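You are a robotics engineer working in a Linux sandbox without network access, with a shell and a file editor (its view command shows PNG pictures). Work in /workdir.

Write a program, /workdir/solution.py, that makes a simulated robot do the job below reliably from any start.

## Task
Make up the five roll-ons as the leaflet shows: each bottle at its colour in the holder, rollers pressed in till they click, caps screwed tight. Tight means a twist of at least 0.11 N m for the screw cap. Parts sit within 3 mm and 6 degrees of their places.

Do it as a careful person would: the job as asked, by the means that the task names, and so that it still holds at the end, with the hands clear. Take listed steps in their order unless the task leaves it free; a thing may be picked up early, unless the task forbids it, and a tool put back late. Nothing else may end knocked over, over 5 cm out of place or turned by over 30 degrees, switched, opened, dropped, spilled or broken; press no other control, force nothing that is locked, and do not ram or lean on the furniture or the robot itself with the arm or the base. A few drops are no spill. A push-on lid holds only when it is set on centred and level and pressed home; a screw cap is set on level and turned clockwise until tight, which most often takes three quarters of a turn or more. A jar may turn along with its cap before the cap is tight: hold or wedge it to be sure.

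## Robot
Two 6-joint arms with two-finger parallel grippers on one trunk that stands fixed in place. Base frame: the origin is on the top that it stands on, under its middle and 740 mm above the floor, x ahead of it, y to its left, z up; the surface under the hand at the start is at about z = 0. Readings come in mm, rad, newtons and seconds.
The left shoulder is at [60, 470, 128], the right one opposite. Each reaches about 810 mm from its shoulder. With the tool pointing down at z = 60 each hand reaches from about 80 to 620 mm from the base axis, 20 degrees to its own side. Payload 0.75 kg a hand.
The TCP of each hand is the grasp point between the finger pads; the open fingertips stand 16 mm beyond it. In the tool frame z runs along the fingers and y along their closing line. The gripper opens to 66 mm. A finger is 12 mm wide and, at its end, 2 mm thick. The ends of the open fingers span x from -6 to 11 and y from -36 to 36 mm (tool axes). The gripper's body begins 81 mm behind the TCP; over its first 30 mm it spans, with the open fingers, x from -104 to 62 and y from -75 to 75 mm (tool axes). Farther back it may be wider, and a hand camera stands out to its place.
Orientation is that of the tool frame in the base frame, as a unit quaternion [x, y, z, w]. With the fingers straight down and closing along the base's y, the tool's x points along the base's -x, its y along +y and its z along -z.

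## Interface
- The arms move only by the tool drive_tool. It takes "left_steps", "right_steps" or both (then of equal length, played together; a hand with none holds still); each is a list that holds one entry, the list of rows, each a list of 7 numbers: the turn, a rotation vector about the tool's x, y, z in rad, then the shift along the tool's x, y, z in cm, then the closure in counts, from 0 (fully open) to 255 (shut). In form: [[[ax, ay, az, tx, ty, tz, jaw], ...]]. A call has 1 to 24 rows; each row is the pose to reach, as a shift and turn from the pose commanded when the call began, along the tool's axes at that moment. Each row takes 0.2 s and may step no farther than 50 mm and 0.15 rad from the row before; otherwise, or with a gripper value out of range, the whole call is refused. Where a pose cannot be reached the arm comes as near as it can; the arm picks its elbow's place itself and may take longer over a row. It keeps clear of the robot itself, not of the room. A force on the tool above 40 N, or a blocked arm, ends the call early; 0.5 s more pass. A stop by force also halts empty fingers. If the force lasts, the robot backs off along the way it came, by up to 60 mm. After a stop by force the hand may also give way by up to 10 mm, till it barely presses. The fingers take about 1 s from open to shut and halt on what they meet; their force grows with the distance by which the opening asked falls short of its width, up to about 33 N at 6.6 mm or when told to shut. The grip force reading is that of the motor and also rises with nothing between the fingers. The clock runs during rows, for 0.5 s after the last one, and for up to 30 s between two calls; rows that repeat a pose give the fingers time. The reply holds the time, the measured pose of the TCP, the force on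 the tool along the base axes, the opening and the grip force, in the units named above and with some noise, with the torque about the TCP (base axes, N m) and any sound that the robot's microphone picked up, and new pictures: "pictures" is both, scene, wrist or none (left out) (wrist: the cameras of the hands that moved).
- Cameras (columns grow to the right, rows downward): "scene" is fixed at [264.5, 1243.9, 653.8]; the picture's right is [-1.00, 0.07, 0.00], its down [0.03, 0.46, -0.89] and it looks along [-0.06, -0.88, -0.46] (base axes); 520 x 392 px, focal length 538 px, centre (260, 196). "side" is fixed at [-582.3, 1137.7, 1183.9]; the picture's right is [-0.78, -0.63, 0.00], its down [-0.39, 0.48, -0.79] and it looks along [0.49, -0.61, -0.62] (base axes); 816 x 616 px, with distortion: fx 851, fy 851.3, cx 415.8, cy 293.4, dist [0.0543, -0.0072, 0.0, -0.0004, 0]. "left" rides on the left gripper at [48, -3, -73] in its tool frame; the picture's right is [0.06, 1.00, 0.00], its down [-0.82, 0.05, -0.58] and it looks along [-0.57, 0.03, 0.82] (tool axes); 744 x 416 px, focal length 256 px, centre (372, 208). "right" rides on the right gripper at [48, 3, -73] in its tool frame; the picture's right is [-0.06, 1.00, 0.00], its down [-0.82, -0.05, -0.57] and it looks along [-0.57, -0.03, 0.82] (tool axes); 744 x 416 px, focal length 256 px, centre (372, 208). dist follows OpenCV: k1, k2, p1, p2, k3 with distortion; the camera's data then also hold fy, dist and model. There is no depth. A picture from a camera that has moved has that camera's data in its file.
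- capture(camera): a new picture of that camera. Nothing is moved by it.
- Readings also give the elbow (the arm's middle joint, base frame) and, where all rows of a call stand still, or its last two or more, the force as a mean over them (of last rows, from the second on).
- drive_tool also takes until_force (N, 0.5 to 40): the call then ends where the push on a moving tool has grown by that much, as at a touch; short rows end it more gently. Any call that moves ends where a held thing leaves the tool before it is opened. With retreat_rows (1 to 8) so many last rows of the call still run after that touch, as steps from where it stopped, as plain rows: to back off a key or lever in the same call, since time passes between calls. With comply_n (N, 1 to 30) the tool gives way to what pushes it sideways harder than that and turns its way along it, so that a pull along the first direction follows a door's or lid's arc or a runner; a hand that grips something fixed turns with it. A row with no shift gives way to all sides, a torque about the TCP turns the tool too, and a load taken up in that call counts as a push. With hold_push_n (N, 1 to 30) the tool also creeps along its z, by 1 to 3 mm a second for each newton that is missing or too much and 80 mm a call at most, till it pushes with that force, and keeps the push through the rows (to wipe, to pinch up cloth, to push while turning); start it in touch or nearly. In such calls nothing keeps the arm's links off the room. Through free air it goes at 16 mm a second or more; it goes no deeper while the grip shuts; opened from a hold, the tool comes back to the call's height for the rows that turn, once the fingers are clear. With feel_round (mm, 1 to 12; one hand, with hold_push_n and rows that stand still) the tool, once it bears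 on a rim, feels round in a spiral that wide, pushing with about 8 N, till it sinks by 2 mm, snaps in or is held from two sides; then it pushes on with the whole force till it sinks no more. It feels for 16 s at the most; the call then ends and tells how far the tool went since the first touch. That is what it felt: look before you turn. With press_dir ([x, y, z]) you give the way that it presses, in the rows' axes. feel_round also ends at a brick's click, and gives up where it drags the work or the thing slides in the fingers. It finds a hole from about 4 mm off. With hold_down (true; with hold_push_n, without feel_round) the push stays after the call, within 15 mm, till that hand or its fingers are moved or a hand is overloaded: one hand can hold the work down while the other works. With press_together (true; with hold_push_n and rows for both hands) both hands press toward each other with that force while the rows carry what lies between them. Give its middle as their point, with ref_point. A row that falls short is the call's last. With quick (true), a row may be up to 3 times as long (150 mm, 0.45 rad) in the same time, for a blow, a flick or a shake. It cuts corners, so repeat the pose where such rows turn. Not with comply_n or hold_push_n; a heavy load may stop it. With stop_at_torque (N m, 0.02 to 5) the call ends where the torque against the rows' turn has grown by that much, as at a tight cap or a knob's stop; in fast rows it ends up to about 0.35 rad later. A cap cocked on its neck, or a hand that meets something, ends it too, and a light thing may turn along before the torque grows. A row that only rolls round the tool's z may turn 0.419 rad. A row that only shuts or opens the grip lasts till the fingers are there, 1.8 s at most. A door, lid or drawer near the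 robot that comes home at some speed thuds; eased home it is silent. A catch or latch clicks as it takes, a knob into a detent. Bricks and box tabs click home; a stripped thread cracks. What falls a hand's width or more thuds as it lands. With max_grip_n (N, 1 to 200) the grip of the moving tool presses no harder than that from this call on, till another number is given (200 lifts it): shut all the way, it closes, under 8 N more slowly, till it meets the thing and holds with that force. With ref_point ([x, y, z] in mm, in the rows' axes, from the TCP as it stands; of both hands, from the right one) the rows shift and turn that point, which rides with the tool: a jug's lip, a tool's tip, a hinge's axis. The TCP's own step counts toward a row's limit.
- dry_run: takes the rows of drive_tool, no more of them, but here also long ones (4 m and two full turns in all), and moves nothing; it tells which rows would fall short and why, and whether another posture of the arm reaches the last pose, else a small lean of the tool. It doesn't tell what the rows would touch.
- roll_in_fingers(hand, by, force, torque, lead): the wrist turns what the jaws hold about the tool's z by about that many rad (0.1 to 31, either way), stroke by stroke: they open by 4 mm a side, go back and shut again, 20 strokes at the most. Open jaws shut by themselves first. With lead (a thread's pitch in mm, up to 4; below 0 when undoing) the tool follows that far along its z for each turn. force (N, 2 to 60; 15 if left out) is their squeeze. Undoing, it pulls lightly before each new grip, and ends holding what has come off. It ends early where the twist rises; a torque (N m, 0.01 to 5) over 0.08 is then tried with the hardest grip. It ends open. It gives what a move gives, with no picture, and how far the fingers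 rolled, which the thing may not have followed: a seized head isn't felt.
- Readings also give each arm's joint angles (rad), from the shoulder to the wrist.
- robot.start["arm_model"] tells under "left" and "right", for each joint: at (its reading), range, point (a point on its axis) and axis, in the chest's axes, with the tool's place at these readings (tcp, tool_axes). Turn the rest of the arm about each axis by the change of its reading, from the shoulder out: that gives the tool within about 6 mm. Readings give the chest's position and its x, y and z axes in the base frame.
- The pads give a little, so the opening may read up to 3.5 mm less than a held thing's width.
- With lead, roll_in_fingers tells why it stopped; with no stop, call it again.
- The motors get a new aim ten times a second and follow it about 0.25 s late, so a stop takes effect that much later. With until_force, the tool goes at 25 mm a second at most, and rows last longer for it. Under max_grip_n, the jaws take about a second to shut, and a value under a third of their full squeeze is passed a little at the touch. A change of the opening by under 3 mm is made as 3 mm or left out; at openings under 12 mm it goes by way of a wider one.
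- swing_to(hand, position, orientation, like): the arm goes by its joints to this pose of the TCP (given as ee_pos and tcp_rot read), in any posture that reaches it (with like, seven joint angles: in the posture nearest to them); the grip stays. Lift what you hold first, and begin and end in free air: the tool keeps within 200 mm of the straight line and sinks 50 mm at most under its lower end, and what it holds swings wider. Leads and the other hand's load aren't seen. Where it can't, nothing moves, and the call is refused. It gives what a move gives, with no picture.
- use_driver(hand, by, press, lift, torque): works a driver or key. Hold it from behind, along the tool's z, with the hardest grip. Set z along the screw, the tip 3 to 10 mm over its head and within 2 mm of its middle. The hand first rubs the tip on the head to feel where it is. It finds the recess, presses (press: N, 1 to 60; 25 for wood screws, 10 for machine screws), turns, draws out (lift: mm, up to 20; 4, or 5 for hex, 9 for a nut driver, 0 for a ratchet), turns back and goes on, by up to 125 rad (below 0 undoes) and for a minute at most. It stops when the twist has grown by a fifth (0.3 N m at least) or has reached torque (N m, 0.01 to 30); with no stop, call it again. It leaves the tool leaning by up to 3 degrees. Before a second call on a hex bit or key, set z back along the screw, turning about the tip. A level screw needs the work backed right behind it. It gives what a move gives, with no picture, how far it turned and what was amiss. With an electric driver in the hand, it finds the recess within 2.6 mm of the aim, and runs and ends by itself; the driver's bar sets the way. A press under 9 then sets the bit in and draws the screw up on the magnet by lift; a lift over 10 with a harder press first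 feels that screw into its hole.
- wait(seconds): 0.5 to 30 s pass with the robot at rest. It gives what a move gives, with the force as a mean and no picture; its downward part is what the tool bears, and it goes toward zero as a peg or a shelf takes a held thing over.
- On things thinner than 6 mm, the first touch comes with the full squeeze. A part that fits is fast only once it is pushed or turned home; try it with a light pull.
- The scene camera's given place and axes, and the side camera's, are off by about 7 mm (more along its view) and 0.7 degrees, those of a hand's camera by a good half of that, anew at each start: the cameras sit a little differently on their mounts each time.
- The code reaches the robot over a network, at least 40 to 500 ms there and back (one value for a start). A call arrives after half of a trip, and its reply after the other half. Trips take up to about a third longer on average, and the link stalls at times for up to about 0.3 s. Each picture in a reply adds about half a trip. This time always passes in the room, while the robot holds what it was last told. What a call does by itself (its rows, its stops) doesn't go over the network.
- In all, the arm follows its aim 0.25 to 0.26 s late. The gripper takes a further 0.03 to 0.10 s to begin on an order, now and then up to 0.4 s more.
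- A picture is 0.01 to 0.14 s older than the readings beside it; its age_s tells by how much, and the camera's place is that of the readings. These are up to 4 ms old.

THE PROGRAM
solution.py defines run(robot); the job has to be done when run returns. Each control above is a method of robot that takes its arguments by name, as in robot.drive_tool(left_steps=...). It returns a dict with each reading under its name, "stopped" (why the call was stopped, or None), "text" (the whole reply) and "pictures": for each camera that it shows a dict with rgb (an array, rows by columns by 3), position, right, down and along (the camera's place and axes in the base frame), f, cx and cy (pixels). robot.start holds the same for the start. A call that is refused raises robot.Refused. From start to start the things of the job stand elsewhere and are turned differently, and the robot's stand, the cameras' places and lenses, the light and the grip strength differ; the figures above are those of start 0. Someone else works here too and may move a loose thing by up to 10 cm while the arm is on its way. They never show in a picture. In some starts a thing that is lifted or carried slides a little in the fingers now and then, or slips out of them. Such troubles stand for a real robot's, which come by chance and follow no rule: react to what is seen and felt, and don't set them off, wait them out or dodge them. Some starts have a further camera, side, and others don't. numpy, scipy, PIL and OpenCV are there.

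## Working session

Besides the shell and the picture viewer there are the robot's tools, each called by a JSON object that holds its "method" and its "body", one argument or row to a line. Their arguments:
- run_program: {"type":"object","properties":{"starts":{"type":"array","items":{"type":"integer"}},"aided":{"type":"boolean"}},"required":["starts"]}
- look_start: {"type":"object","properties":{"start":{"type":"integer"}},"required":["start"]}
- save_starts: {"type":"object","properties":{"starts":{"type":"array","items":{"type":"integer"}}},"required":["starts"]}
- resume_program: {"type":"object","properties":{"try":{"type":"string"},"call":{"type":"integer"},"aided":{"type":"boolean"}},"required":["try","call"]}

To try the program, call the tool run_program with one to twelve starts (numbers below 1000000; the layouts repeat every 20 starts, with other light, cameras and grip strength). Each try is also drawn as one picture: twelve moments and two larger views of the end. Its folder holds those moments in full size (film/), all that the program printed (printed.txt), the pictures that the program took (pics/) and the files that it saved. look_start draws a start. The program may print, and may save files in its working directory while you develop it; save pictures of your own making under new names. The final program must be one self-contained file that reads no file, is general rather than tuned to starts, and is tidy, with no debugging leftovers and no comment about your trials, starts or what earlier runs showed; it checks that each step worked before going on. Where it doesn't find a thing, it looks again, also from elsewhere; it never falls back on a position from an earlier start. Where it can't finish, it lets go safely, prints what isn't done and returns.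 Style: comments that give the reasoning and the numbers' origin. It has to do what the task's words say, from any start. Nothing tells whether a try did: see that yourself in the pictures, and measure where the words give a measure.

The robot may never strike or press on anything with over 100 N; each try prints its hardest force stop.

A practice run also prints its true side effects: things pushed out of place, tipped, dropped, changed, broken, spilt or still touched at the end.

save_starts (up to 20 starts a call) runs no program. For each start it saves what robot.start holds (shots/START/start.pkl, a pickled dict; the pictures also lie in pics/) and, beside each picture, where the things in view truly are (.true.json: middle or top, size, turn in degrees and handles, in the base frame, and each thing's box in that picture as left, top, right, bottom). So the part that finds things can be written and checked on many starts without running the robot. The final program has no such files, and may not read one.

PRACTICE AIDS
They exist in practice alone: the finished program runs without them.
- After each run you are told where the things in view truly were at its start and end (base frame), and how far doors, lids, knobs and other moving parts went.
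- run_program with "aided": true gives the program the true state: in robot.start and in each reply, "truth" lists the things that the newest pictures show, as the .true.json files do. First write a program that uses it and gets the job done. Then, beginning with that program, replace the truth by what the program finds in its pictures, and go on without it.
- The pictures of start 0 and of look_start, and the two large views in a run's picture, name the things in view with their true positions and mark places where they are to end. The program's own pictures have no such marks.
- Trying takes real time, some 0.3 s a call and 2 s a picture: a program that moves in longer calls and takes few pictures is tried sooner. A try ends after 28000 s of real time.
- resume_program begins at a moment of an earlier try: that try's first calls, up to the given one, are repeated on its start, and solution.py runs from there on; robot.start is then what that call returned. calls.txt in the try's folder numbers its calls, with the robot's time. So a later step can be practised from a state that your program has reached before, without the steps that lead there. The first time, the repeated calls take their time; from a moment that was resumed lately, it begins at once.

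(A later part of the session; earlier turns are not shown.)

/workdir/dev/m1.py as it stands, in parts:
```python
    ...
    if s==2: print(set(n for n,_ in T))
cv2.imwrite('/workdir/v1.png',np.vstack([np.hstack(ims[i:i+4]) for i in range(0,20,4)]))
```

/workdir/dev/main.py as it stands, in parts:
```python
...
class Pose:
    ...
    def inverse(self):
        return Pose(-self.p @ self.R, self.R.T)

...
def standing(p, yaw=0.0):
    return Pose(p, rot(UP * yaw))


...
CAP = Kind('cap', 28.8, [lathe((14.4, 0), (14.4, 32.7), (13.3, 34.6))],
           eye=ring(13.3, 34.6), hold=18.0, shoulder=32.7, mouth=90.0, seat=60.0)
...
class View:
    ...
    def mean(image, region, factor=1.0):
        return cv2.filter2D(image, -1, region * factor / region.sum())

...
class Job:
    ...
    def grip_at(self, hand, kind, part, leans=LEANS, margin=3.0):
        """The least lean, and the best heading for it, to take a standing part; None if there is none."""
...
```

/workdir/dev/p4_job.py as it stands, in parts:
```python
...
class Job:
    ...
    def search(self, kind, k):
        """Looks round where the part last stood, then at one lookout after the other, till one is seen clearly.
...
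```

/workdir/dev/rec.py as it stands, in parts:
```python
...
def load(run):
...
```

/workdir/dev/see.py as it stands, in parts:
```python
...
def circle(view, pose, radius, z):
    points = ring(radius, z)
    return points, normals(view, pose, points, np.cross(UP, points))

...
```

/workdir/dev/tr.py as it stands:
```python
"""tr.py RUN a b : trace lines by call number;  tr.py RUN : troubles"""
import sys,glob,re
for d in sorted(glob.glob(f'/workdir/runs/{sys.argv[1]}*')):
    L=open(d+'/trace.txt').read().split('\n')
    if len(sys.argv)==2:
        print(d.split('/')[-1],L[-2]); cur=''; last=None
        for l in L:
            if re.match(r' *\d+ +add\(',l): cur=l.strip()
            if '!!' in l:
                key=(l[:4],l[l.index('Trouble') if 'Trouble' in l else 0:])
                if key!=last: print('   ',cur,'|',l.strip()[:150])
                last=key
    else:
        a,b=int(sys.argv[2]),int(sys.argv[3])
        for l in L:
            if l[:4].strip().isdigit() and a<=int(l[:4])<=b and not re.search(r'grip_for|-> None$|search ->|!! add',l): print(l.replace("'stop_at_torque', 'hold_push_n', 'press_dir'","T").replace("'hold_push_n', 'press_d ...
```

```bash
cd /workdir/dev; python tr.py 032; python tr.py 032_start102 0 130 190
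```

```text
032_start100 real 3421 cpu 28
    690 add(cap,1) | 721   !! take Trouble('the cap is no longer there')
032_start102 real 1362 cpu 27
    24 add(bottle,0) | 44   !! offer Trouble('the red place is not where it was')
    61 add(bottle,0) | 143   !! take Trouble('the bottle is no longer there')
    147 add(bottle,0) | 228   !! take Trouble('the bottle is no longer there')
    233 add(bottle,0) | 321    !! grab Trouble('the bottle is not between the fingers')
    325 add(bottle,0) | 405   !! take Trouble('the bottle is no longer there')
    409 add(bottle,0) | 490   !! take Trouble('the bottle can not be gripped where it stands')
032_start106 real 2485 cpu 25
    237 add(roller,0) | 275   !! take Trouble('the roller can not be gripped where it stands')
032_start107 real 2590 cpu 27
    342 add(roller,2) | 375   !! take Trouble('the roller is no longer there')
032_start110 real 3181 cpu 24
    279 add(roller,1) | 331  !! add Trouble('the roller did not click')
032_start111 real 2463 cpu 21
032_start114 real 3030 cpu 24
    61 add(bottle,1) | 75   !! offer Trouble('the bottle slipped in the fingers')
032_start115 real 2126 cpu 32
    652 add(cap,2) | 682   !! take Trouble('the cap can not be gripped where it stands')
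    685 add(cap,2) | 692   !! bare_place Trouble('there is no bare place for the cap')
    697 add(cap,2) | 704   !! bare_place Trouble('there is no bare place for the cap')
    709 add(cap,2) | 716   !! bare_place Trouble('there is no bare place for the cap')
    721 add(cap,2) | 728   !! bare_place Trouble('there is no bare place for the cap')
    733 add(cap,2) | 740   !! bare_place Trouble('there is no bare place for the cap')
032_start116 real 3078 cpu 25
032_start117 real 2585 cpu 25
032_start118 real 3103 cpu 26
    450 add(roller,4) | 482   !! take Trouble('the roller can not be gripped where it stands')
032_start119 real 3038 cpu 29
    342 add(roller,2) | 402  !! add Trouble('the roller did not click')
   3 find_mount(L) -> [<48.5 -3.3 -77.2 y86 t35> 0.97]
   3 calibrate() -> [0.2] L[  0.  -0.  -0. -41.  25.  -6.] R[-0.  0.  0.  0.  0.  0.] <287.4 115.9 0.0 y93>
   5 calibrate() -> [0.9 0.8] L[  0.   7.  -8. -45.  23.  22.] R[-0. -0. -0. -0.  0.  0.] <289.0 115.1 0.0 y95>
   7 calibrate() -> [1.  0.9 0.9] L[ -0.   7.  -8. -47.  22.  20.] R[ 0. -0. -0. -0.  0.  0.] <289.9 115.3 0.0 y94>
   9 calibrate() -> [1.3 0.4 1.1 0.9] L[ -0.   7.  -8. -46.  23.  26.] R[ 0. -0. -0. -0.  0.  0.] <289.1 115.3 0.0 y95>
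  11 calibrate() -> [1.7 0.3 1.2 1.2 1.7] L[ -0.   5.  -5. -46.  19.  33.] R[-0.  0. -0.  0.  0.  0.] <289.0 115.4 0.0 y95>
  16 find_mount(R) -> [<49.7 2.4 -71.6 y94 t35> 0.83]
  16 calibrate() -> [1.7 0.3 1.2 1.2 1.7] L[ -0.   5.  -5. -46.  19.  33.] R[-0.  0. -0.  0.  0.  0.] <289.0 115.4 0.0 y95>
  18 calibrate() -> [1.7 0.4 1.3 1.3 1.6 0.6] L[ 21.   5.  -5. -46.  19.  34.] R[ 2.  4. -1. -3. 16. 84.] <281.5 110.4 0.0 y94>
  20 calibrate() -> [ 1.6  0.4  1.2  1.2  2.  38.7 34.2] L[133.   5.  -6. -46.  20.  29.] R[ -9.  21. -36.  53. 121. 272.] <239.9 87.9 0.0 y87>
  22 calibrate() -> [ 2.1  0.8  1.7  1.4  2.8 47.7 25.7 21.5] L[118.   0.   2. -47.  18.  20.] R[  2.  50. -90.   4. 124. 289.] <244.9 92.5 0.0 y88>
  24 calibrate() -> [ 2.5  1.2  2.3  1.8  3.2 52.6 22.5 15.3 18.2] L[109.  -2.   5. -48.  18.  16.] R[   4.   64. -112.  -13.  119.  291.] <248.0 95.1 0.0 y88>
  24 add(bottle,0)
  24  search(bottle,0)
  28   spot(bottle) -> [<389.2 380.3 2.4 y-20 s0.93 n70 c0> <409.5 441.2 2.0 y73 s0.90 n89 c1> <318.1 370.3 2.7 y-19 s0.89 n65 c2> <369.0 318.9 2.5 y-19 s0.95 n41 c3> <338.6 431.3 2.1 y-21 s
  28  take(L,bottle,0,<389.2 380.3 2.4 y-20 s0.93 n70 c0>,-0.00)
  32   spot(bottle) -> [<389.5 380.8 2.4 y-21 s0.91 n103 c0> <410.3 442.3 2.4 y-19 s0.80 n79 c1> <317.0 371.4 1.5 y73 s0.80 n115 c2>]
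  32   grab(L,bottle,<389.5 380.8 2.4 y-21 s0.91 n103 c0>,-0.00,1.20)
  38    close_on(L,bottle,<389.1 380.4 3.1 y-18 s0.79 n155>) -> gap 31.0 held <0.3 0.0 45.2 y-180>
  38  offer(L,0,3.11)
  42   see_held(L) -> <238.1 -19.7 128.7 y178 t2> held<-0.1 -0.1 45.9 y180 s0.80 n120>
  44   see_held(L) -> <234.7 -24.1 60.0 y177> held<0.1 -0.2 45.9 y180 s0.77 n115>
  44   !! offer Trouble('the red place is not where it was')
  44 clear_hands()
  49  find_holder_again(R) -> <229.3 97.2 0.0 y92>
  51  bare_place(R,bottle) -> <150.0 0.0 0.0 y-90>
  51  set_down(L,<150.0 0.0 0.0 y-90>)
  56   see_held(L) -> <154.2 -4.2 38.4 y-90 t1> held<-0.6 0.0 46.6 y180 s0.74 n111>
  57      ~ ['until_force'] <151.9 -0.2 79.3 y90> F[-1.4  6.3 -1.5] gap31.0 stopped in row 3 (left hand): the force on the tool changed by as much as was asked; the comman  q5 -0.21
  58      ~ ['until_force'] <152.5 -5.7 78.4 y90> F[0.  0.2 0.6] gap31.0 stopped in row 6 (left hand): the force on the tool changed by as much as was asked; the comman  q5 -0.20
  59      ~ ['until_force'] <152.0 -4.2 78.7 y90> F[-2.2  6.4 -1.3] gap31.0 stopped in row 5 (left hand): the force on the tool changed by as much as was asked; the comman  q5 -0.20
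  60   let_go(L) -> <151.9 -4.1 79.5 y90> F[-2.   6.2 -1.5] gap45.9  
  61  set_down -> <152.1 -5.0 0.0 y-90>
  61 add(bottle,0)
  61  search(bottle,0)
  65   spot(bottle) -> [<96.8 18.2 2.3 y18 s0.64 n49 c0>]
  70   spot(bottle) -> [<287.1 -120.2 2.2 y-16 s0.51 n30 c3>]
  74   spot(bottle) -> [<410.0 441.0 1.9 y74 s0.94 n91 c1> <318.4 369.8 2.7 y-19 s0.88 n64 c2> <369.2 318.7 2.5 y-19 s1.00 n43 c3> <339.0 431.0 2.2 y70 s0.87 n74 c4>]
  76   spot(bottle) -> []
  78   spot(bottle) -> [<372.6 321.3 2.1 y70 s0.87 n76 c3>]
  81   spot(bottle) -> [<327.4 -334.7 2.0 y23 s0.48 n24 c1>]
  84   spot(bottle) -> []
  87   spot(bottle) -> [<197.9 6.9 2.2 y42 s0.56 n24 c0>]
  91   spot(bottle) -> [<323.9 358.5 2.0 y74 s0.57 n27 c2> <377.9 322.8 2.0 y-17 s0.91 n81 c3>]
  96   spot(bottle) -> [<144.1 35.0 2.2 y14 s0.51 n29 c0>]
 100   spot(bottle) -> [<316.3 367.7 1.7 y71 s0.94 n65 c2> <367.3 317.0 2.2 y-20 s0.79 n63 c3> <337.0 428.9 2.4 y-17 s0.90 n63 c4>]
 102   spot(bottle) -> []
 105   spot(bottle) -> [<326.7 373.5 1.9 y73 s0.90 n83 c2>]
 110   spot(bottle) -> []
 114   spot(bottle) -> []
 117   spot(bottle) -> []
 120   spot(bottle) -> [<322.0 369.5 1.8 y73 s0.91 n91 c2> <372.2 318.3 2.7 y71 s0.73 n72 c3>]
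 123   spot(bottle) -> []
 126   spot(bottle) -> []
 129   spot(bottle) -> []
```

View /workdir/runs/032_start102/film.png

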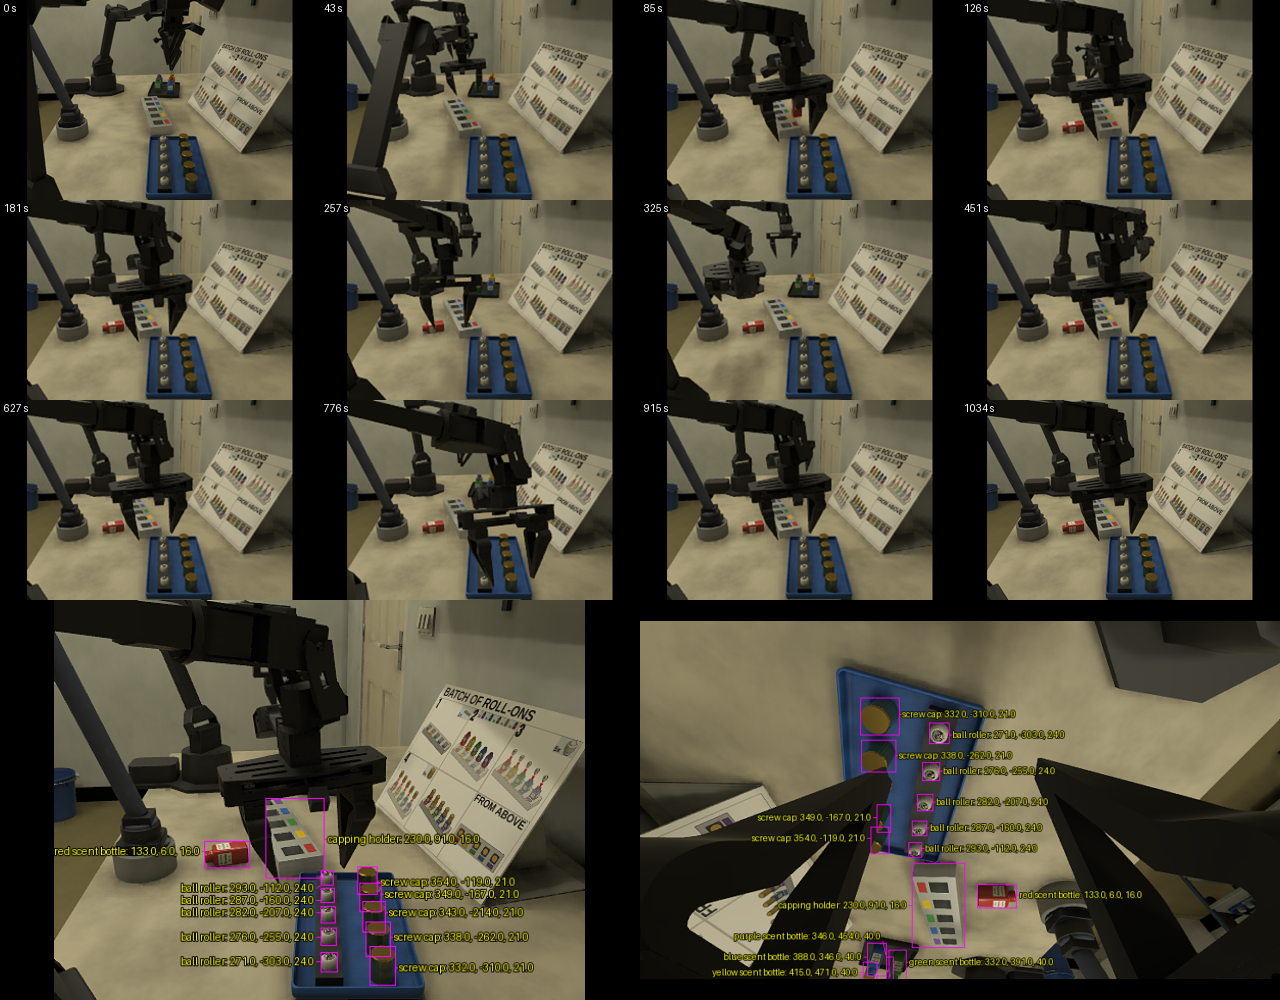

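```bash
cd /workdir/dev && python tr.py 032_start115 652 705 210; python tr.py 032_start110 318 345 210;  python tr.py 032_start119 390 415 210
```

```text
 652  inspect(R,cap,1,-0.00,4.03) -> <245.2 45.4 7.6 y142 s0.88 n165> yaw 1.3 
 652 add(cap,2)
 652  search(cap,2)
 656   spot(cap) -> [<293.3 -166.2 4.0 y0 s0.89 n54> <293.5 -262.1 3.8 y0 s0.79 n54> <293.6 -311.3 4.2 y-0 s0.86 n68>]
 659  bare_place(R,cap) -> <225.0 -45.0 0.0 y90>
 659  take(R,cap,2,<293.3 -166.2 4.0 y0 s0.89 n54>,-0.00)
 663   spot(cap) -> [<292.9 -164.6 3.7 y-0 s0.89 n110>]
 663   grab(R,cap,<292.9 -164.6 3.7 y-0 s0.89 n110>,-0.00,1.57)
 673    close_on(R,cap,<293.3 -163.3 3.3 y0 s0.91 n163>) -> gap 28.1 held <-0.8 0.0 28.0 y-180>
 673  set_down(R,<225.0 -45.0 0.0 y90>)
 677   see_held(R) -> <227.1 -41.3 39.4 y90> held<-0.3 0.1 30.6 y180 s0.87 n101>
 678      ~ ['until_force'] <223.5 -49.6 30.4 y-90> F[-1.4 -3.9 -1.1] gap26.9 stopped in row 10 (right hand): the force on the tool changed by as much as was asked; the comm  q5 -0.38
 679   let_go(R) -> <222.6 -49.2 31.2 y-90> F[-2.  -3.3  0.1] gap43.3  
 680  set_down -> <223.4 -49.8 -0.0 y90>
 680  take(L,cap,2,<223.4 -49.8 -0.0 y90>,-0.00)
 682   !! take Trouble('the cap can not be gripped where it stands')
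 682 clear_hands()
 685  find_holder_again(L) -> <204.0 87.6 0.0 y141>
 685 add(cap,2)
 685  search(cap,2)
 687   spot(cap) -> [<224.4 -51.8 -1.1 y-0 s0.98 n79>]
 692   !! bare_place Trouble('there is no bare place for the cap')
 692 clear_hands()
 697  find_holder_again(L) -> <204.0 87.6 0.0 y141>
 697 add(cap,2)
 697  search(cap,2)
 699   spot(cap) -> [<225.0 -51.8 -1.0 y-0 s0.94 n76>]
 704   !! bare_place Trouble('there is no bare place for the cap')
 704 clear_hands()
 319   see_held(L) -> <309.7 165.1 112.3 y-36> held<1.9 0.0 23.5 y180 s0.66 n41>
 319   see_base(roller,1,<308.6 164.7 7.5 y-125 s0.84 n54>) -> <308.6 164.4 7.5 y-126 s0.96 n66>
 321   see_held(L) -> <309.3 165.1 93.9 y-36> held<1.9 0.0 23.6 y-180 s0.66 n41>
 321   see_base(roller,1,<308.6 164.4 7.5 y-126 s0.96 n66>) -> <308.0 164.7 7.9 y-126 s0.95 n52>
 322  offer -> [<308.0 164.7 7.9 y-126 s0.95 n52> -0.61]
 328  lower(L,<308.0 164.7 7.9 y-126 s0.95 n52>,-0.61) -> True foot [ 0.4  0.8 64.8] <309.8 163.1 96.3 y145> F[-0.1 -0.8 12.5] gap17.6  
 329  press(L,16) -> <310.2 162.5 96.3 y145> F[-0.1  1.4 16.5] gap17.6  
 330  press(L,23) -> <310.3 162.0 96.3 y145> F[-2.7  3.2 25.7] gap17.6  
 331  press(L,30) -> <310.5 161.6 96.0 y145> F[-3.8  4.6 33.3] gap17.6  
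 331 clear_hands()
 335  let_go(L) -> <305.8 166.4 96.1 y145> F[-2.   2.8 -0.1] gap32.6  
 339  find_holder_again(L) -> <269.4 119.2 0.0 y-125>
 339 add(roller,1)
 339  grab(L,roller,<307.6 163.3 72.5 y-125>,-0.00,-0.61,1)
 390   see_held(L) -> <258.5 108.7 149.6 y6> held<-0.9 -0.1 24.9 y180 s0.79 n54>
 390   see_base(roller,2,<257.9 109.8 8.0 y-84>) -> <258.5 110.1 7.5 y-85 s0.73 n48>
 392   see_held(L) -> <258.9 110.1 110.4 y6> held<-0.9 -0.1 25.1 y-180 s0.76 n52>
 392   see_base(roller,2,<258.5 110.1 7.5 y-85 s0.73 n48>) -> <258.1 110.1 7.2 y-83 s0.82 n50>
 394   see_held(L) -> <259.4 110.6 93.9 y5> held<-1.0 -0.1 25.3 y-180 s0.82 n55>
 394   see_base(roller,2,<258.1 110.1 7.2 y-83 s0.82 n50>) -> <258.8 110.4 7.1 y-82 s0.96 n48>
 395  offer -> [<258.8 110.4 7.1 y-82 s0.96 n48> 0.10]
 399  lower(L,<258.8 110.4 7.1 y-82 s0.96 n48>,0.10) -> True foot [-0.5  0.4 64.8] <258.5 110.9 97.2 y-174> F[-0.2  0.3  0.9] gap17.5  
 400  press(L,16) -> <259.2 109.1 96.4 y-174> F[-1.7  2.1 16.8] gap17.5  
 401  press(L,23) -> <259.5 108.8 96.3 y-174> F[-1.3  3.1 25.1] gap17.5  
 402  press(L,30) -> <259.6 108.9 96.2 y-174> F[-3.1  6.8 32.7] gap17.5  
 402 clear_hands()
 406  let_go(L) -> <257.2 112.7 97.0 y-174> F[-1.   2.   0.1] gap32.5  
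 410  find_holder_again(L) -> <252.1 109.3 0.0 y-84>
 410 add(roller,2)
 410  grab(L,roller,<257.9 109.8 72.5 y-84>,-0.00,0.10,2)
```

```bash
cd /workdir/dev && cat lv.py w1.py; grep -h "calibrate" ../runs/03*/trace.txt | python -c "
import sys,re,numpy as np
m=[max(map(float,re.search(r'\[([^\]]*)\]',l)[1].split())) for l in sys.stdin]
print(len(m),np.sort(m)[-25:],np.median(m))"
```

```text
"""dev: views of a traced run"""
import numpy as np,cv2,glob
from rec import load,unpack
from main import *
import main as M
np.set_printoptions(precision=1,suppress=True,linewidth=220)
def views(run,want=None):
    out={}; last=None; n=0
    for name,k,r in load(run):
        if name=='capture': last=r
        if name=='note' and k[0]=='view' and (want is None or k[1] in want):
            _,n,side,gap,tool,mount,kind,held=k; pic=unpack(last['pictures'][side])
            tool,mount=Pose(*tool),Pose(*mount); v=View(pic,tool*mount)
            for hull in FINGER_HULLS:
                for sign in(1,-1): v.hide(tool((hull+SIDEWAYS*gap/2)*[1,sign,1]))
            v.rgb,v.tool,v.mount,v.gap,v.side,v.n,v.run=pic['rgb'],tool,mount,gap,side,n,run
            v.kind={x.name:x for x in KINDS}.get(kind); v.held=held and Pose(*held); v.truth=last.get('truth') or []
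            out[n]=v
    return out
def draw(view,fits=(),half=None,size=320,centre=None,gamma=0.8,text=''):
    """fits: (outline,pose)"""
    pts=[]
    for outline,pose in fits:
        for P,N,gate,bias in outline(view,pose):
            if not len(P): continue
            uv=view.project(pose(P)); sh,ok,st=find_edges(view,uv+bias*N,N,2,gate)
            pts+=[(u,(255,128,0) if not s else (0,255,0) if g else (0,0,255)) for u,g,s in zip(uv,ok&(abs(sh)<1),view.sees(uv))]
    U=np.array([p[0] for p in pts]) if pts else np.array([[172,8],[572,408.]])
    c=np.array(centre) if centre is not None else (U.min(0)+U.max(0))/2
    half=half or (U.max(0)-U.min(0)).max()*0.62; z=size/2/half
    im=cv2.warpAffine(view.rgb[:,:,::-1]//1,np.array([[z,0,size/2-z*c[0]],[0,z,size/2-z*c[1]]]),(size,size),flags=cv2.INTER_CUBIC)
    im=(255*(im/255)**gamma).astype(np.uint8)
    for u,col in pts: cv2.circle(im,tuple(np.int32(((u-c)*z+size/2)*8)),7,col,-1,cv2.LINE_AA,3)
    return label(im,text)
def sheet(ims,fn='/workdir/v1.jpg',cols=5):
    ims=list(ims)
    while len(ims)%cols: ims.append(ims[0]*0)
    cv2.imwrite(fn,np.vstack([np.hstack(ims[i:i+cols]) for i in range(0,len(ims),cols)]),[1,90])
def label(im,t):
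    for i,l in enumerate(t.split('\n')): cv2.putText(im,l,(3,13+14*i),0,0.42,(0,0,0),3); cv2.putText(im,l,(3,13+14*i),0,0.42,(0,255,255),1)
    return im
def whole(v,s=0.6): return label(cv2.resize((255*(v.rgb[:,:,::-1]/255)**0.8).astype(np.uint8),None,fx=s,fy=s,interpolation=cv2.INTER_AREA),str(v.n))
def frame(V):
    """true frame -> program frame, from the run's holder"""
    import re
    run=next(iter(V.values())).run
    l=[l for l in open(glob.glob(f'/workdir/runs/{run}*')[0]+'/trace.txt') if 'calibrate' in l][-1]
    x,y,z,a=map(float,re.search(r'<(\S+) (\S+) (\S+) y(\S+?)>',l).groups())
    h=[t for v in V.values() for t in v.truth if 'holder' in t['name']][0]
    return np.array([x,y,0])-[*h['centre'][:2],0]
def things(v,name,off=0):
    return [Pose(np.array([*t['centre'][:2],t['foot_top_z'][0]])+off,rot(UP*np.radians(t['yaw']))) for t in v.truth if name in t['name'] and not t['tilt']]

def holder_of(run):
    import re
    l=[l for l in open(glob.glob(f'/workdir/runs/{run}*')[0]+'/trace.txt') if 'calibrate' in l][-1]
    x,y,z,a=map(float,re.search(r'<(\S+) (\S+) (\S+) y(\S+?)>',l).groups())
    return standing([x,y,0],np.radians(a))
def hide_holder(v,H):
    v.hide(H([[x*148,y*38,z] for x in(1,-1) for y in(1,-1) for z in(0,32)]))
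    for t in v.truth:
        if t['foot_top_z'][0]>6 and 'bottle' in t['name']:
            k=int(round(H.inverse()(np.array(t['centre']))[0]/58))
            for s in stack(2): v.hide((H*Pose([k*58,POCKET_Y,8]))(s))
from lv import *
import tracer,types
from rec import load
def job_at(run,call):
    L=load(run); rb=types.SimpleNamespace(start=dict(L[0][2]))
    return tracer.restore(M,rb,run,call)
if __name__=='__main__':
  ims=[]
  for run,ns,tk in(('026_start22',(338,340,342),0),('026_start23',(196,199,201),1)):
    V=views(run); j=job_at(run,ns[0])
    ns=[n for n in V if ns[0]-3<=n<=ns[-1]][-3:]
    for n in ns:
        v=V[n]; hand=j.hands[v.side=='right']; taker=j.hands[tk]; hand.kind,hand.held=v.kind,v.held; kind=v.kind
        for s in kind.solids: v.hide((v.tool*v.held)(s))
        im=(255*(v.rgb[:,:,::-1]/255)**0.8).astype(np.uint8); im[v.free==0]//=2
        H=j.holder.inverse()
        for x in range(120,346,15):
            for y in range(-210,211,15):
                p=np.array([x,y,0.])
                if not np.any(np.abs(H(p)[:2]) > (HOLDER_LENGTH / 2 + 35, HOLDER_WIDTH / 2 + 35)): continue
                us=any(j.fits(hand, hand.pose_for(p, yaw), kind.opening, j.obstacles(), 40, 10) and j.grip_at(taker, kind, standing(p, yaw), (), [0], 10) for yaw in (ALL_ROUND if j.grip_at(taker, CAP if kind is BOTTLE else kind, Pose(p), (), [0], 10) else ()))
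                b=is_bare(v,p,36); b2=is_bare(v,p,27)
                u=tuple(np.int32(v.project(p)))
                cv2.circle(im,u,5 if us else 2,(0,255,0) if b else (0,255,255) if b2 else (0,0,255),-1)
        ims.append(label(cv2.resize(im,None,fx=.7,fy=.7,interpolation=cv2.INTER_AREA),str(n)))
  sheet(ims,cols=3)
239 [ 2.9  2.9  2.9  2.9  4.   4.2  4.2  4.2  4.2  4.2  4.2  4.2  4.2  5.4
  5.9  6.   6.1  6.1  6.1  6.1  6.1  6.1 38.7 47.7 52.6] 1.7
```

```bash
cd /workdir/dev && python tr.py 032_start110 279 318 170 | grep -v spot; python tr.py 032_start110 339 356 170;  python tr.py 032_start119 342 390 170 | grep -v spot; python tr.py 032_start106 262 300 150; python tr.py 032_start118 470 500 150
```

```text
 279  inspect(L,roller,0,-0.00,-0.61) -> <341.2 212.8 7.5 y-124 s0.88 n106> yaw 0.7 
 279 add(roller,1)
 279  search(roller,1)
 286  bare_place(R,roller) -> <285.0 -45.0 0.0 y90>
 286  take(R,roller,1,<286.9 -266.5 10.8 y-0 s0.94 n45>,-0.00)
 290   grab(R,roller,<286.7 -268.0 10.3 y-0 s0.96 n66>,-0.00,1.57)
 296    close_on(R,roller,<286.9 -267.7 9.5 y-0 s0.91 n83>) -> gap 17.6 held <-0.2 0.0 28.3 y-180>
 296  set_down(R,<285.0 -45.0 0.0 y90>)
 300   see_held(R) -> <284.5 -40.8 28.6 y90> held<-0.7 0.0 29.4 y180 s0.82 n54>
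 301      ~ ['until_force'] <286.8 -43.9 27.9 y-91> F[0.  1.5 1.5] gap17.6 stopped in row 7 (right hand): the force on the tool changed by as much as was asked; the comma
 302   let_go(R) -> <286.2 -45.0 27.9 y-91> F[-2.9 -2.5 -0.6] gap32.6  
 303  set_down -> <286.8 -43.0 -0.0 y90>
 303  take(L,roller,1,<286.8 -43.0 -0.0 y90>,-0.00)
 309   grab(L,roller,<286.7 -42.9 0.6 y-0 s0.90 n61>,-0.00,1.57)
 314    close_on(L,roller,<286.7 -43.3 0.6 y-0 s0.88 n76>) -> gap 17.6 held <2.1 0.0 23.1 y180>
 314  offer(L,1,-0.61)
 317   see_held(L) -> <308.0 164.9 153.8 y-35> held<2.1 0.1 23.4 y180 s0.72 n46>
 317   see_base(roller,1,<307.6 163.3 8.0 y-125>) -> <308.6 164.7 7.5 y-125 s0.84 n54>
 339  find_holder_again(L) -> <269.4 119.2 0.0 y-125>
 339 add(roller,1)
 339  grab(L,roller,<307.6 163.3 72.5 y-125>,-0.00,-0.61,1)
 348   close_on(L,roller,<308.7 163.3 71.6 y-125 s0.79 n68>) -> gap 17.3 held <1.2 0.0 30.4 y180>
 349      ~ [P] <312.7 161.0 100.7 y145> F[-2.1  3.4 16.2] gap17.3  ['snap'] q5 0.32
 349  press(L,16) -> <312.7 161.0 100.7 y145> F[-2.1  3.4 16.2] gap17.3  ['snap']
 351   let_go(L) -> <310.8 163.3 99.8 y145> F[-2.2  1.6 -0.7] gap33.3  ['snap']
 354  inspect(L,roller,1,-0.00,-0.61) -> <308.3 164.6 7.7 y-126 s0.94 n114> yaw -0.4 
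 354 add(roller,2)
 354  search(roller,2)
 342  inspect(L,roller,1,-0.00,0.10) -> <253.0 168.4 7.9 y-85 s0.94 n117> yaw -0.9 
 342 add(roller,2)
 342  search(roller,2)
 349  bare_place(R,roller) -> <345.0 0.0 0.0 y90>
 349  take(R,roller,2,<256.6 -216.2 11.0 y0 s0.73 n35>,-0.00)
 353   grab(R,roller,<260.0 -217.1 12.0 y-0 s0.94 n68>,-0.00,1.57)
 360    close_on(R,roller,<260.2 -217.7 11.1 y-0 s0.89 n85>) -> gap 17.3 held <1.2 0.0 29.4 y-180>
 360  set_down(R,<345.0 0.0 0.0 y90>)
 364   see_held(R) -> <345.9 3.2 20.7 y90> held<0.6 -0.1 29.6 y180 s0.69 n47>
 365      ~ ['until_force'] <342.2 -0.7 32.5 y-90> F[-4.2 -7.3 -0.7] gap17.5 stopped in row 6 (right hand): the force on the tool changed by as much as was asked; the com
 366   let_go(R) -> <342.1 -0.8 32.6 y-90> F[-0.5 -0.6  0.3] gap32.5  
 367  set_down -> <342.0 -2.0 0.0 y90>
 367  take(L,roller,2,<342.0 -2.0 0.0 y90>,-0.00)
 373   grab(L,roller,<342.6 -0.3 -0.2 y0 s0.90 n62>,-0.00,1.57)
 387    close_on(L,roller,<342.7 -0.0 -1.9 y-0 s0.85 n77>) -> gap 17.5 held <-1.0 0.0 24.5 y180>
 387  offer(L,2,0.10)
 390   see_held(L) -> <258.5 108.7 149.6 y6> held<-0.9 -0.1 24.9 y180 s0.79 n54>
 390   see_base(roller,2,<257.9 109.8 8.0 y-84>) -> <258.5 110.1 7.5 y-85 s0.73 n48>
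 262   see_held(R) -> <344.4 -0.5 22.9 y90> held<-0.1 -0.1 28.5 y-180 s0.82 n50>
 263      ~ ['until_force'] <344.6 0.5 29.5 y-90> F[-1.1  1.1  0.8] gap17.5 stopped in row 6 (right hand): the force on the tool changed by as much as
 264   let_go(R) -> <344.8 0.4 29.6 y-90> F[0.7 0.6 0.6] gap32.5  
 265  set_down -> <344.6 0.6 0.0 y90>
 265  take(L,roller,0,<344.6 0.6 0.0 y90>,-0.00)
 271   spot(roller) -> [<338.1 -35.2 0.8 y-0 s0.99 n80>]
 275   spot(roller) -> [<329.1 -89.3 0.5 y0 s0.97 n66>]
 275   !! take Trouble('the roller can not be gripped where it stands')
 275 clear_hands()
 279  find_holder_again(L) -> <265.4 26.7 0.0 y-97>
 279 add(roller,0)
 279  search(roller,0)
 284   spot(roller) -> [<330.3 -87.7 0.0 y-0 s0.67 n32> <292.2 -258.0 11.8 y-0 s0.89 n40> <298.0 -210.5 11.0 y0 s0.79 n38> <542.8 -51.2 -0.2 y0 s0.69 
 288  bare_place(R,roller) -> <345.0 0.0 0.0 y90>
 288  take(R,roller,0,<292.2 -258.0 11.8 y-0 s0.89 n40>,-0.00)
 292   spot(roller) -> [<288.7 -305.5 13.2 y-0 s0.99 n87> <294.4 -257.4 12.0 y-0 s0.92 n59> <300.1 -208.1 11.1 y-0 s0.81 n42>]
 292   grab(R,roller,<294.4 -257.4 12.0 y-0 s0.92 n59>,-0.00,1.57)
 297    close_on(R,roller,<294.3 -257.7 12.2 y-0 s0.84 n72>) -> gap 17.5 held <-0.1 0.0 27.3 y-180>
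 297  set_down(R,<345.0 0.0 0.0 y90>)
 473   see_held(R) -> <211.4 -29.5 27.6 y90> held<-0.4 -0.1 29.6 y-180 s0.80 n48>
 474      ~ ['until_force'] <211.5 -29.0 28.6 y-90> F[0.6 2.  2.9] gap17.5 stopped in row 7 (right hand): the force on the tool changed by as much as 
 475   let_go(R) -> <211.4 -30.2 28.8 y-90> F[-1.5 -2.4 -0.2] gap32.5  ['snap']
 476  set_down -> <211.8 -28.5 -0.0 y90>
 476  take(L,roller,4,<211.8 -28.5 -0.0 y90>,-0.00)
 482   spot(roller) -> [<164.6 -28.7 0.1 y0 s0.92 n48>]
 482   !! take Trouble('the roller can not be gripped where it stands')
 482 clear_hands()
 489  find_holder_again(L) -> <223.2 116.8 0.0 y121>
 489 add(roller,4)
 489  search(roller,4)
 492   spot(roller) -> [<117.0 -29.4 -0.1 y-0 s0.85 n40>]
 497  bare_place(R,roller) -> <210.0 -30.0 0.0 y90>
 497  take(R,roller,4,<117.0 -29.4 -0.1 y-0 s0.85 n40>,-0.30)
```

```bash
cd /workdir/dev && ls ../shots | tr '\n' ' '; ls ../shots/3 ../shots/3/pics 2>/dev/null; python - <<'EOF'
import json,glob
f=sorted(glob.glob('/workdir/shots/3/**/*.true.json',recursive=True)); print(f)
d=json.load(open(f[-1])); 
for t in (d if isinstance(d,list) else d.get('things',d)): print(str(t)[:230])
EOF
grep -h "bare_place" ../runs/03[12]*/trace.txt | sed 's/^ *[0-9]* *//' | sort | uniq -c | sort -rn | head -50
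```

```text
0 1 10 11 12 13 14 15 16 17 18 19 2 3 4 5 6 7 8 9 ../shots/3:
pics
start.pkl

../shots/3/pics:
000_left.json
000_left.png
000_left.true.json
000_right.json
000_right.png
000_right.true.json
000_scene.json
000_scene.png
000_scene.true.json
000_side.json
000_side.png
000_side.true.json
['/workdir/shots/3/pics/000_left.true.json', '/workdir/shots/3/pics/000_right.true.json', '/workdir/shots/3/pics/000_scene.true.json', '/workdir/shots/3/pics/000_side.true.json']
{'name': 'capping holder', 'centre': [319.0, -4.0, 16.0], 'size': [296.0, 76.0, 32.0], 'yaw': -74.0, 'tilt': 0, 'foot_top_z': [0.0, 32.0], 'box': [336, 308, 515, 356]}
{'name': 'red scent bottle', 'centre': [356.0, 313.0, 40.0], 'size': [32.0, 32.0, 72.0], 'yaw': -84.0, 'tilt': 0, 'foot_top_z': [4.0, 76.0], 'box': [592, 393, 620, 416]}
{'name': 'yellow scent bottle', 'centre': [349.0, 377.0, 40.0], 'size': [32.0, 32.0, 72.0], 'yaw': -84.0, 'tilt': 0, 'foot_top_z': [4.0, 76.0], 'box': [630, 399, 659, 422]}
{'name': 'green scent bottle', 'centre': [296.0, 275.0, 40.0], 'size': [32.0, 32.0, 72.0], 'yaw': -84.0, 'tilt': 0, 'foot_top_z': [4.0, 76.0], 'box': [578, 351, 606, 373]}
{'name': 'blue scent bottle', 'centre': [362.0, 250.0, 40.0], 'size': [32.0, 32.0, 72.0], 'yaw': -84.0, 'tilt': 0, 'foot_top_z': [4.0, 76.0], 'box': [554, 387, 581, 410]}
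{'name': 'purple scent bottle', 'centre': [289.0, 338.0, 40.0], 'size': [32.0, 32.0, 72.0], 'yaw': -84.0, 'tilt': 0, 'foot_top_z': [4.0, 76.0], 'box': [616, 357, 645, 379]}
{'name': 'ball roller', 'centre': [337.0, -217.0, 24.0], 'size': [19.0, 19.0, 27.0], 'yaw': -93.0, 'tilt': 0, 'foot_top_z': [11.0, 38.0], 'box': [294, 304, 306, 316]}
{'name': 'screw cap', 'centre': [399.0, -220.0, 21.0], 'size': [29.0, 29.0, 34.0], 'yaw': -93.0, 'tilt': 0, 'foot_top_z': [4.0, 39.0], 'box': [278, 337, 298, 355]}
{'name': 'ball roller', 'centre': [335.0, -265.0, 24.0], 'size': [19.0, 19.0, 27.0], 'yaw': -93.0, 'tilt': 0, 'foot_top_z': [11.0, 38.0], 'box': [266, 296, 279, 308]}
{'name': 'screw cap', 'centre': [397.0, -268.0, 21.0], 'size': [29.0, 29.0, 34.0], 'yaw': -93.0, 'tilt': 0, 'foot_top_z': [4.0, 39.0], 'box': [251, 328, 271, 346]}
{'name': 'ball roller', 'centre': [332.0, -312.0, 24.0], 'size': [19.0, 19.0, 27.0], 'yaw': -93.0, 'tilt': 0, 'foot_top_z': [11.0, 38.0], 'box': [239, 287, 252, 298]}
{'name': 'screw cap', 'centre': [394.0, -316.0, 21.0], 'size': [29.0, 29.0, 34.0], 'yaw': -93.0, 'tilt': 0, 'foot_top_z': [4.0, 39.0], 'box': [223, 319, 244, 337]}
{'name': 'ball roller', 'centre': [330.0, -360.0, 24.0], 'size': [19.0, 19.0, 27.0], 'yaw': -93.0, 'tilt': 0, 'foot_top_z': [11.0, 38.0], 'box': [212, 278, 225, 290]}
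{'name': 'screw cap', 'centre': [391.0, -364.0, 21.0], 'size': [29.0, 29.0, 34.0], 'yaw': -93.0, 'tilt': 0, 'foot_top_z': [4.0, 39.0], 'box': [195, 310, 217, 328]}
{'name': 'ball roller', 'centre': [327.0, -408.0, 24.0], 'size': [19.0, 19.0, 27.0], 'yaw': -93.0, 'tilt': 0, 'foot_top_z': [11.0, 38.0], 'box': [184, 271, 198, 281]}
{'name': 'screw cap', 'centre': [389.0, -412.0, 21.0], 'size': [29.0, 29.0, 34.0], 'yaw': -93.0, 'tilt': 0, 'foot_top_z': [4.0, 39.0], 'box': [168, 301, 191, 320]}
     17 bare_place(R,roller) -> <225.0 0.0 0.0 y90>
     17 bare_place(R,cap) -> <225.0 0.0 0.0 y90>
      9 bare_place(R,roller) -> <210.0 -30.0 0.0 y90>
      7 bare_place(R,roller) -> <345.0 0.0 0.0 y90>
      7 bare_place(R,cap) -> <240.0 -30.0 0.0 y90>
      7 bare_place(R,cap) -> <225.0 -30.0 0.0 y90>
      6 bare_place(R,roller) -> <240.0 -30.0 0.0 y90>
      5 bare_place(R,roller) -> <225.0 -30.0 0.0 y90>
      5 bare_place(R,cap) -> <345.0 0.0 0.0 y90>
      5 bare_place(R,cap) -> <210.0 -30.0 0.0 y90>
      5 !! bare_place Trouble('there is no bare place for the cap')
      4 bare_place(R,roller) -> <270.0 -15.0 0.0 y90>
      4 bare_place(R,roller) -> <240.0 -75.0 0.0 y90>
      4 bare_place(R,roller) -> <195.0 0.0 0.0 y90>
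      4 bare_place(R,cap) -> <285.0 -30.0 0.0 y90>
      4 bare_place(R,cap) -> <270.0 -15.0 0.0 y90>
      4 bare_place(R,cap) -> <210.0 0.0 0.0 y45>
      4 bare_place(R,cap) -> <195.0 0.0 0.0 y60>
      3 bare_place(R,roller) -> <255.0 -15.0 0.0 y90>
      3 bare_place(R,roller) -> <210.0 0.0 0.0 y90>
      3 bare_place(R,cap) -> <255.0 -15.0 0.0 y90>
      3 bare_place(R,cap) -> <210.0 -15.0 0.0 y90>
      2 bare_place(R,roller) -> <315.0 -45.0 0.0 y90>
      2 bare_place(R,roller) -> <285.0 -45.0 0.0 y90>
      2 bare_place(R,roller) -> <285.0 -30.0 0.0 y90>
      2 bare_place(R,roller) -> <255.0 -30.0 0.0 y90>
      2 bare_place(R,roller) -> <225.0 -15.0 0.0 y90>
      2 bare_place(R,cap) -> <345.0 30.0 0.0 y90>
      2 bare_place(R,cap) -> <345.0 -15.0 0.0 y90>
      2 bare_place(R,cap) -> <315.0 -45.0 0.0 y90>
      2 bare_place(R,cap) -> <255.0 -75.0 0.0 y90>
      2 bare_place(R,cap) -> <240.0 -75.0 0.0 y90>
      2 bare_place(L,bottle) -> <285.0 -30.0 0.0 y90>
      2 bare_place(L,bottle) -> <285.0 -30.0 0.0 y-90>
      2 bare_place(L,bottle) -> <225.0 0.0 0.0 y90>
      1 bare_place(R,roller) -> <345.0 30.0 0.0 y90>
      1 bare_place(R,roller) -> <345.0 -15.0 0.0 y90>
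      1 bare_place(R,roller) -> <330.0 30.0 0.0 y90>
      1 bare_place(R,roller) -> <330.0 -30.0 0.0 y90>
      1 bare_place(R,roller) -> <330.0 -15.0 0.0 y90>
      1 bare_place(R,roller) -> <225.0 -45.0 0.0 y90>
      1 bare_place(R,roller) -> <210.0 -15.0 0.0 y90>
      1 bare_place(R,cap) -> <345.0 0.0 0.0 y45>
      1 bare_place(R,cap) -> <330.0 30.0 0.0 y90>
      1 bare_place(R,cap) -> <330.0 15.0 0.0 y90>
      1 bare_place(R,cap) -> <225.0 -45.0 0.0 y90>
      1 bare_place(R,cap) -> <225.0 -15.0 0.0 y90>
      1 bare_place(R,bottle) -> <150.0 0.0 0.0 y-90>
      1 bare_place(L,cap) -> <240.0 0.0 0.0 y90>
      1 bare_place(L,cap) -> <210.0 -15.0 0.0 y75>
```

```bash
cd /workdir/dev && cat > z1.py <<'EOF'
import json,glob,pickle,types,sys
from main import *
import main as M
def layout(n):
    T={}
    for f in glob.glob(f'/workdir/shots/{n}/pics/*.true.json'):
        d=json.load(open(f))
        for t in (d if isinstance(d,list) else d.get('things',d)): T[(t['name'],tuple(t['centre']))]=t
    T=list(T.values())
    H=[t for t in T if 'holder' in t['name']][0]
    rs=[t for t in T if 'roller' in t['name'] or 'screw' in t['name']]; bs=[t for t in T if 'bottle' in t['name']]
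    tray=standing([*np.mean([t['centre'][:2] for t in rs],0),0],np.radians(rs[0]['yaw']))
    black=standing([*np.mean([t['centre'][:2] for t in bs],0),0],np.radians(bs[0]['yaw']))
    return standing([*H['centre'][:2],0],np.radians(H['yaw'])),tray,black,T
def job(n):
    st=pickle.load(open(f'/workdir/shots/{n}/start.pkl','rb'))
    return Job(types.SimpleNamespace(start=st))
if __name__=='__main__':
  ims=[]
  for n in range(20):
    H,tray,black,T=layout(n); j=job(n); j.holder=H; j.done=[2]*5
    im=np.full((260,300,3),255,np.uint8)
    px=lambda p:(int(150-p[1]*0.5),int(250-p[0]*0.55))
    for P,h,c in((H,(148,38),(0,0,0)),(tray,(128,68),(255,0,0)),(black,(100,70),(90,90,90))):
        cv2.polylines(im,[np.int32([px(P([a*h[0],b*h[1],0])) for a,b in((1,1),(1,-1),(-1,-1),(-1,1))])],True,c,1)
    cnt=[0,0,0]
    for x in range(120,391,15):
        for y in range(-210,211,15):
            p=np.array([x,y,0.])
            if not np.any(np.abs(H.inverse()(p)[:2]) > (148+35,38+35)) or not np.any(np.abs(tray.inverse()(p)[:2]) > (128+32,68+32)): continue
            for i,ln in enumerate((0,-0.09,-0.21)):
                if all(j.grip_at(h,CAP,standing(p),[ln],10) for h in j.hands):
                    cv2.circle(im,px(p),3,((0,180,0),(0,180,255),(0,0,255))[i],-1); cnt[i]+=1; break
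    cv2.putText(im,'%d %s'%(n,cnt),(3,14),0,0.5,(0,0,0),1); ims.append(im)
  cv2.imwrite('/workdir/v1.png',np.vstack([np.hstack(ims[i:i+5]) for i in range(0,20,5)]))
EOF
time python z1.py
```

```text
real	0m29.843s
user	0m29.828s
sys	0m0.092s
```

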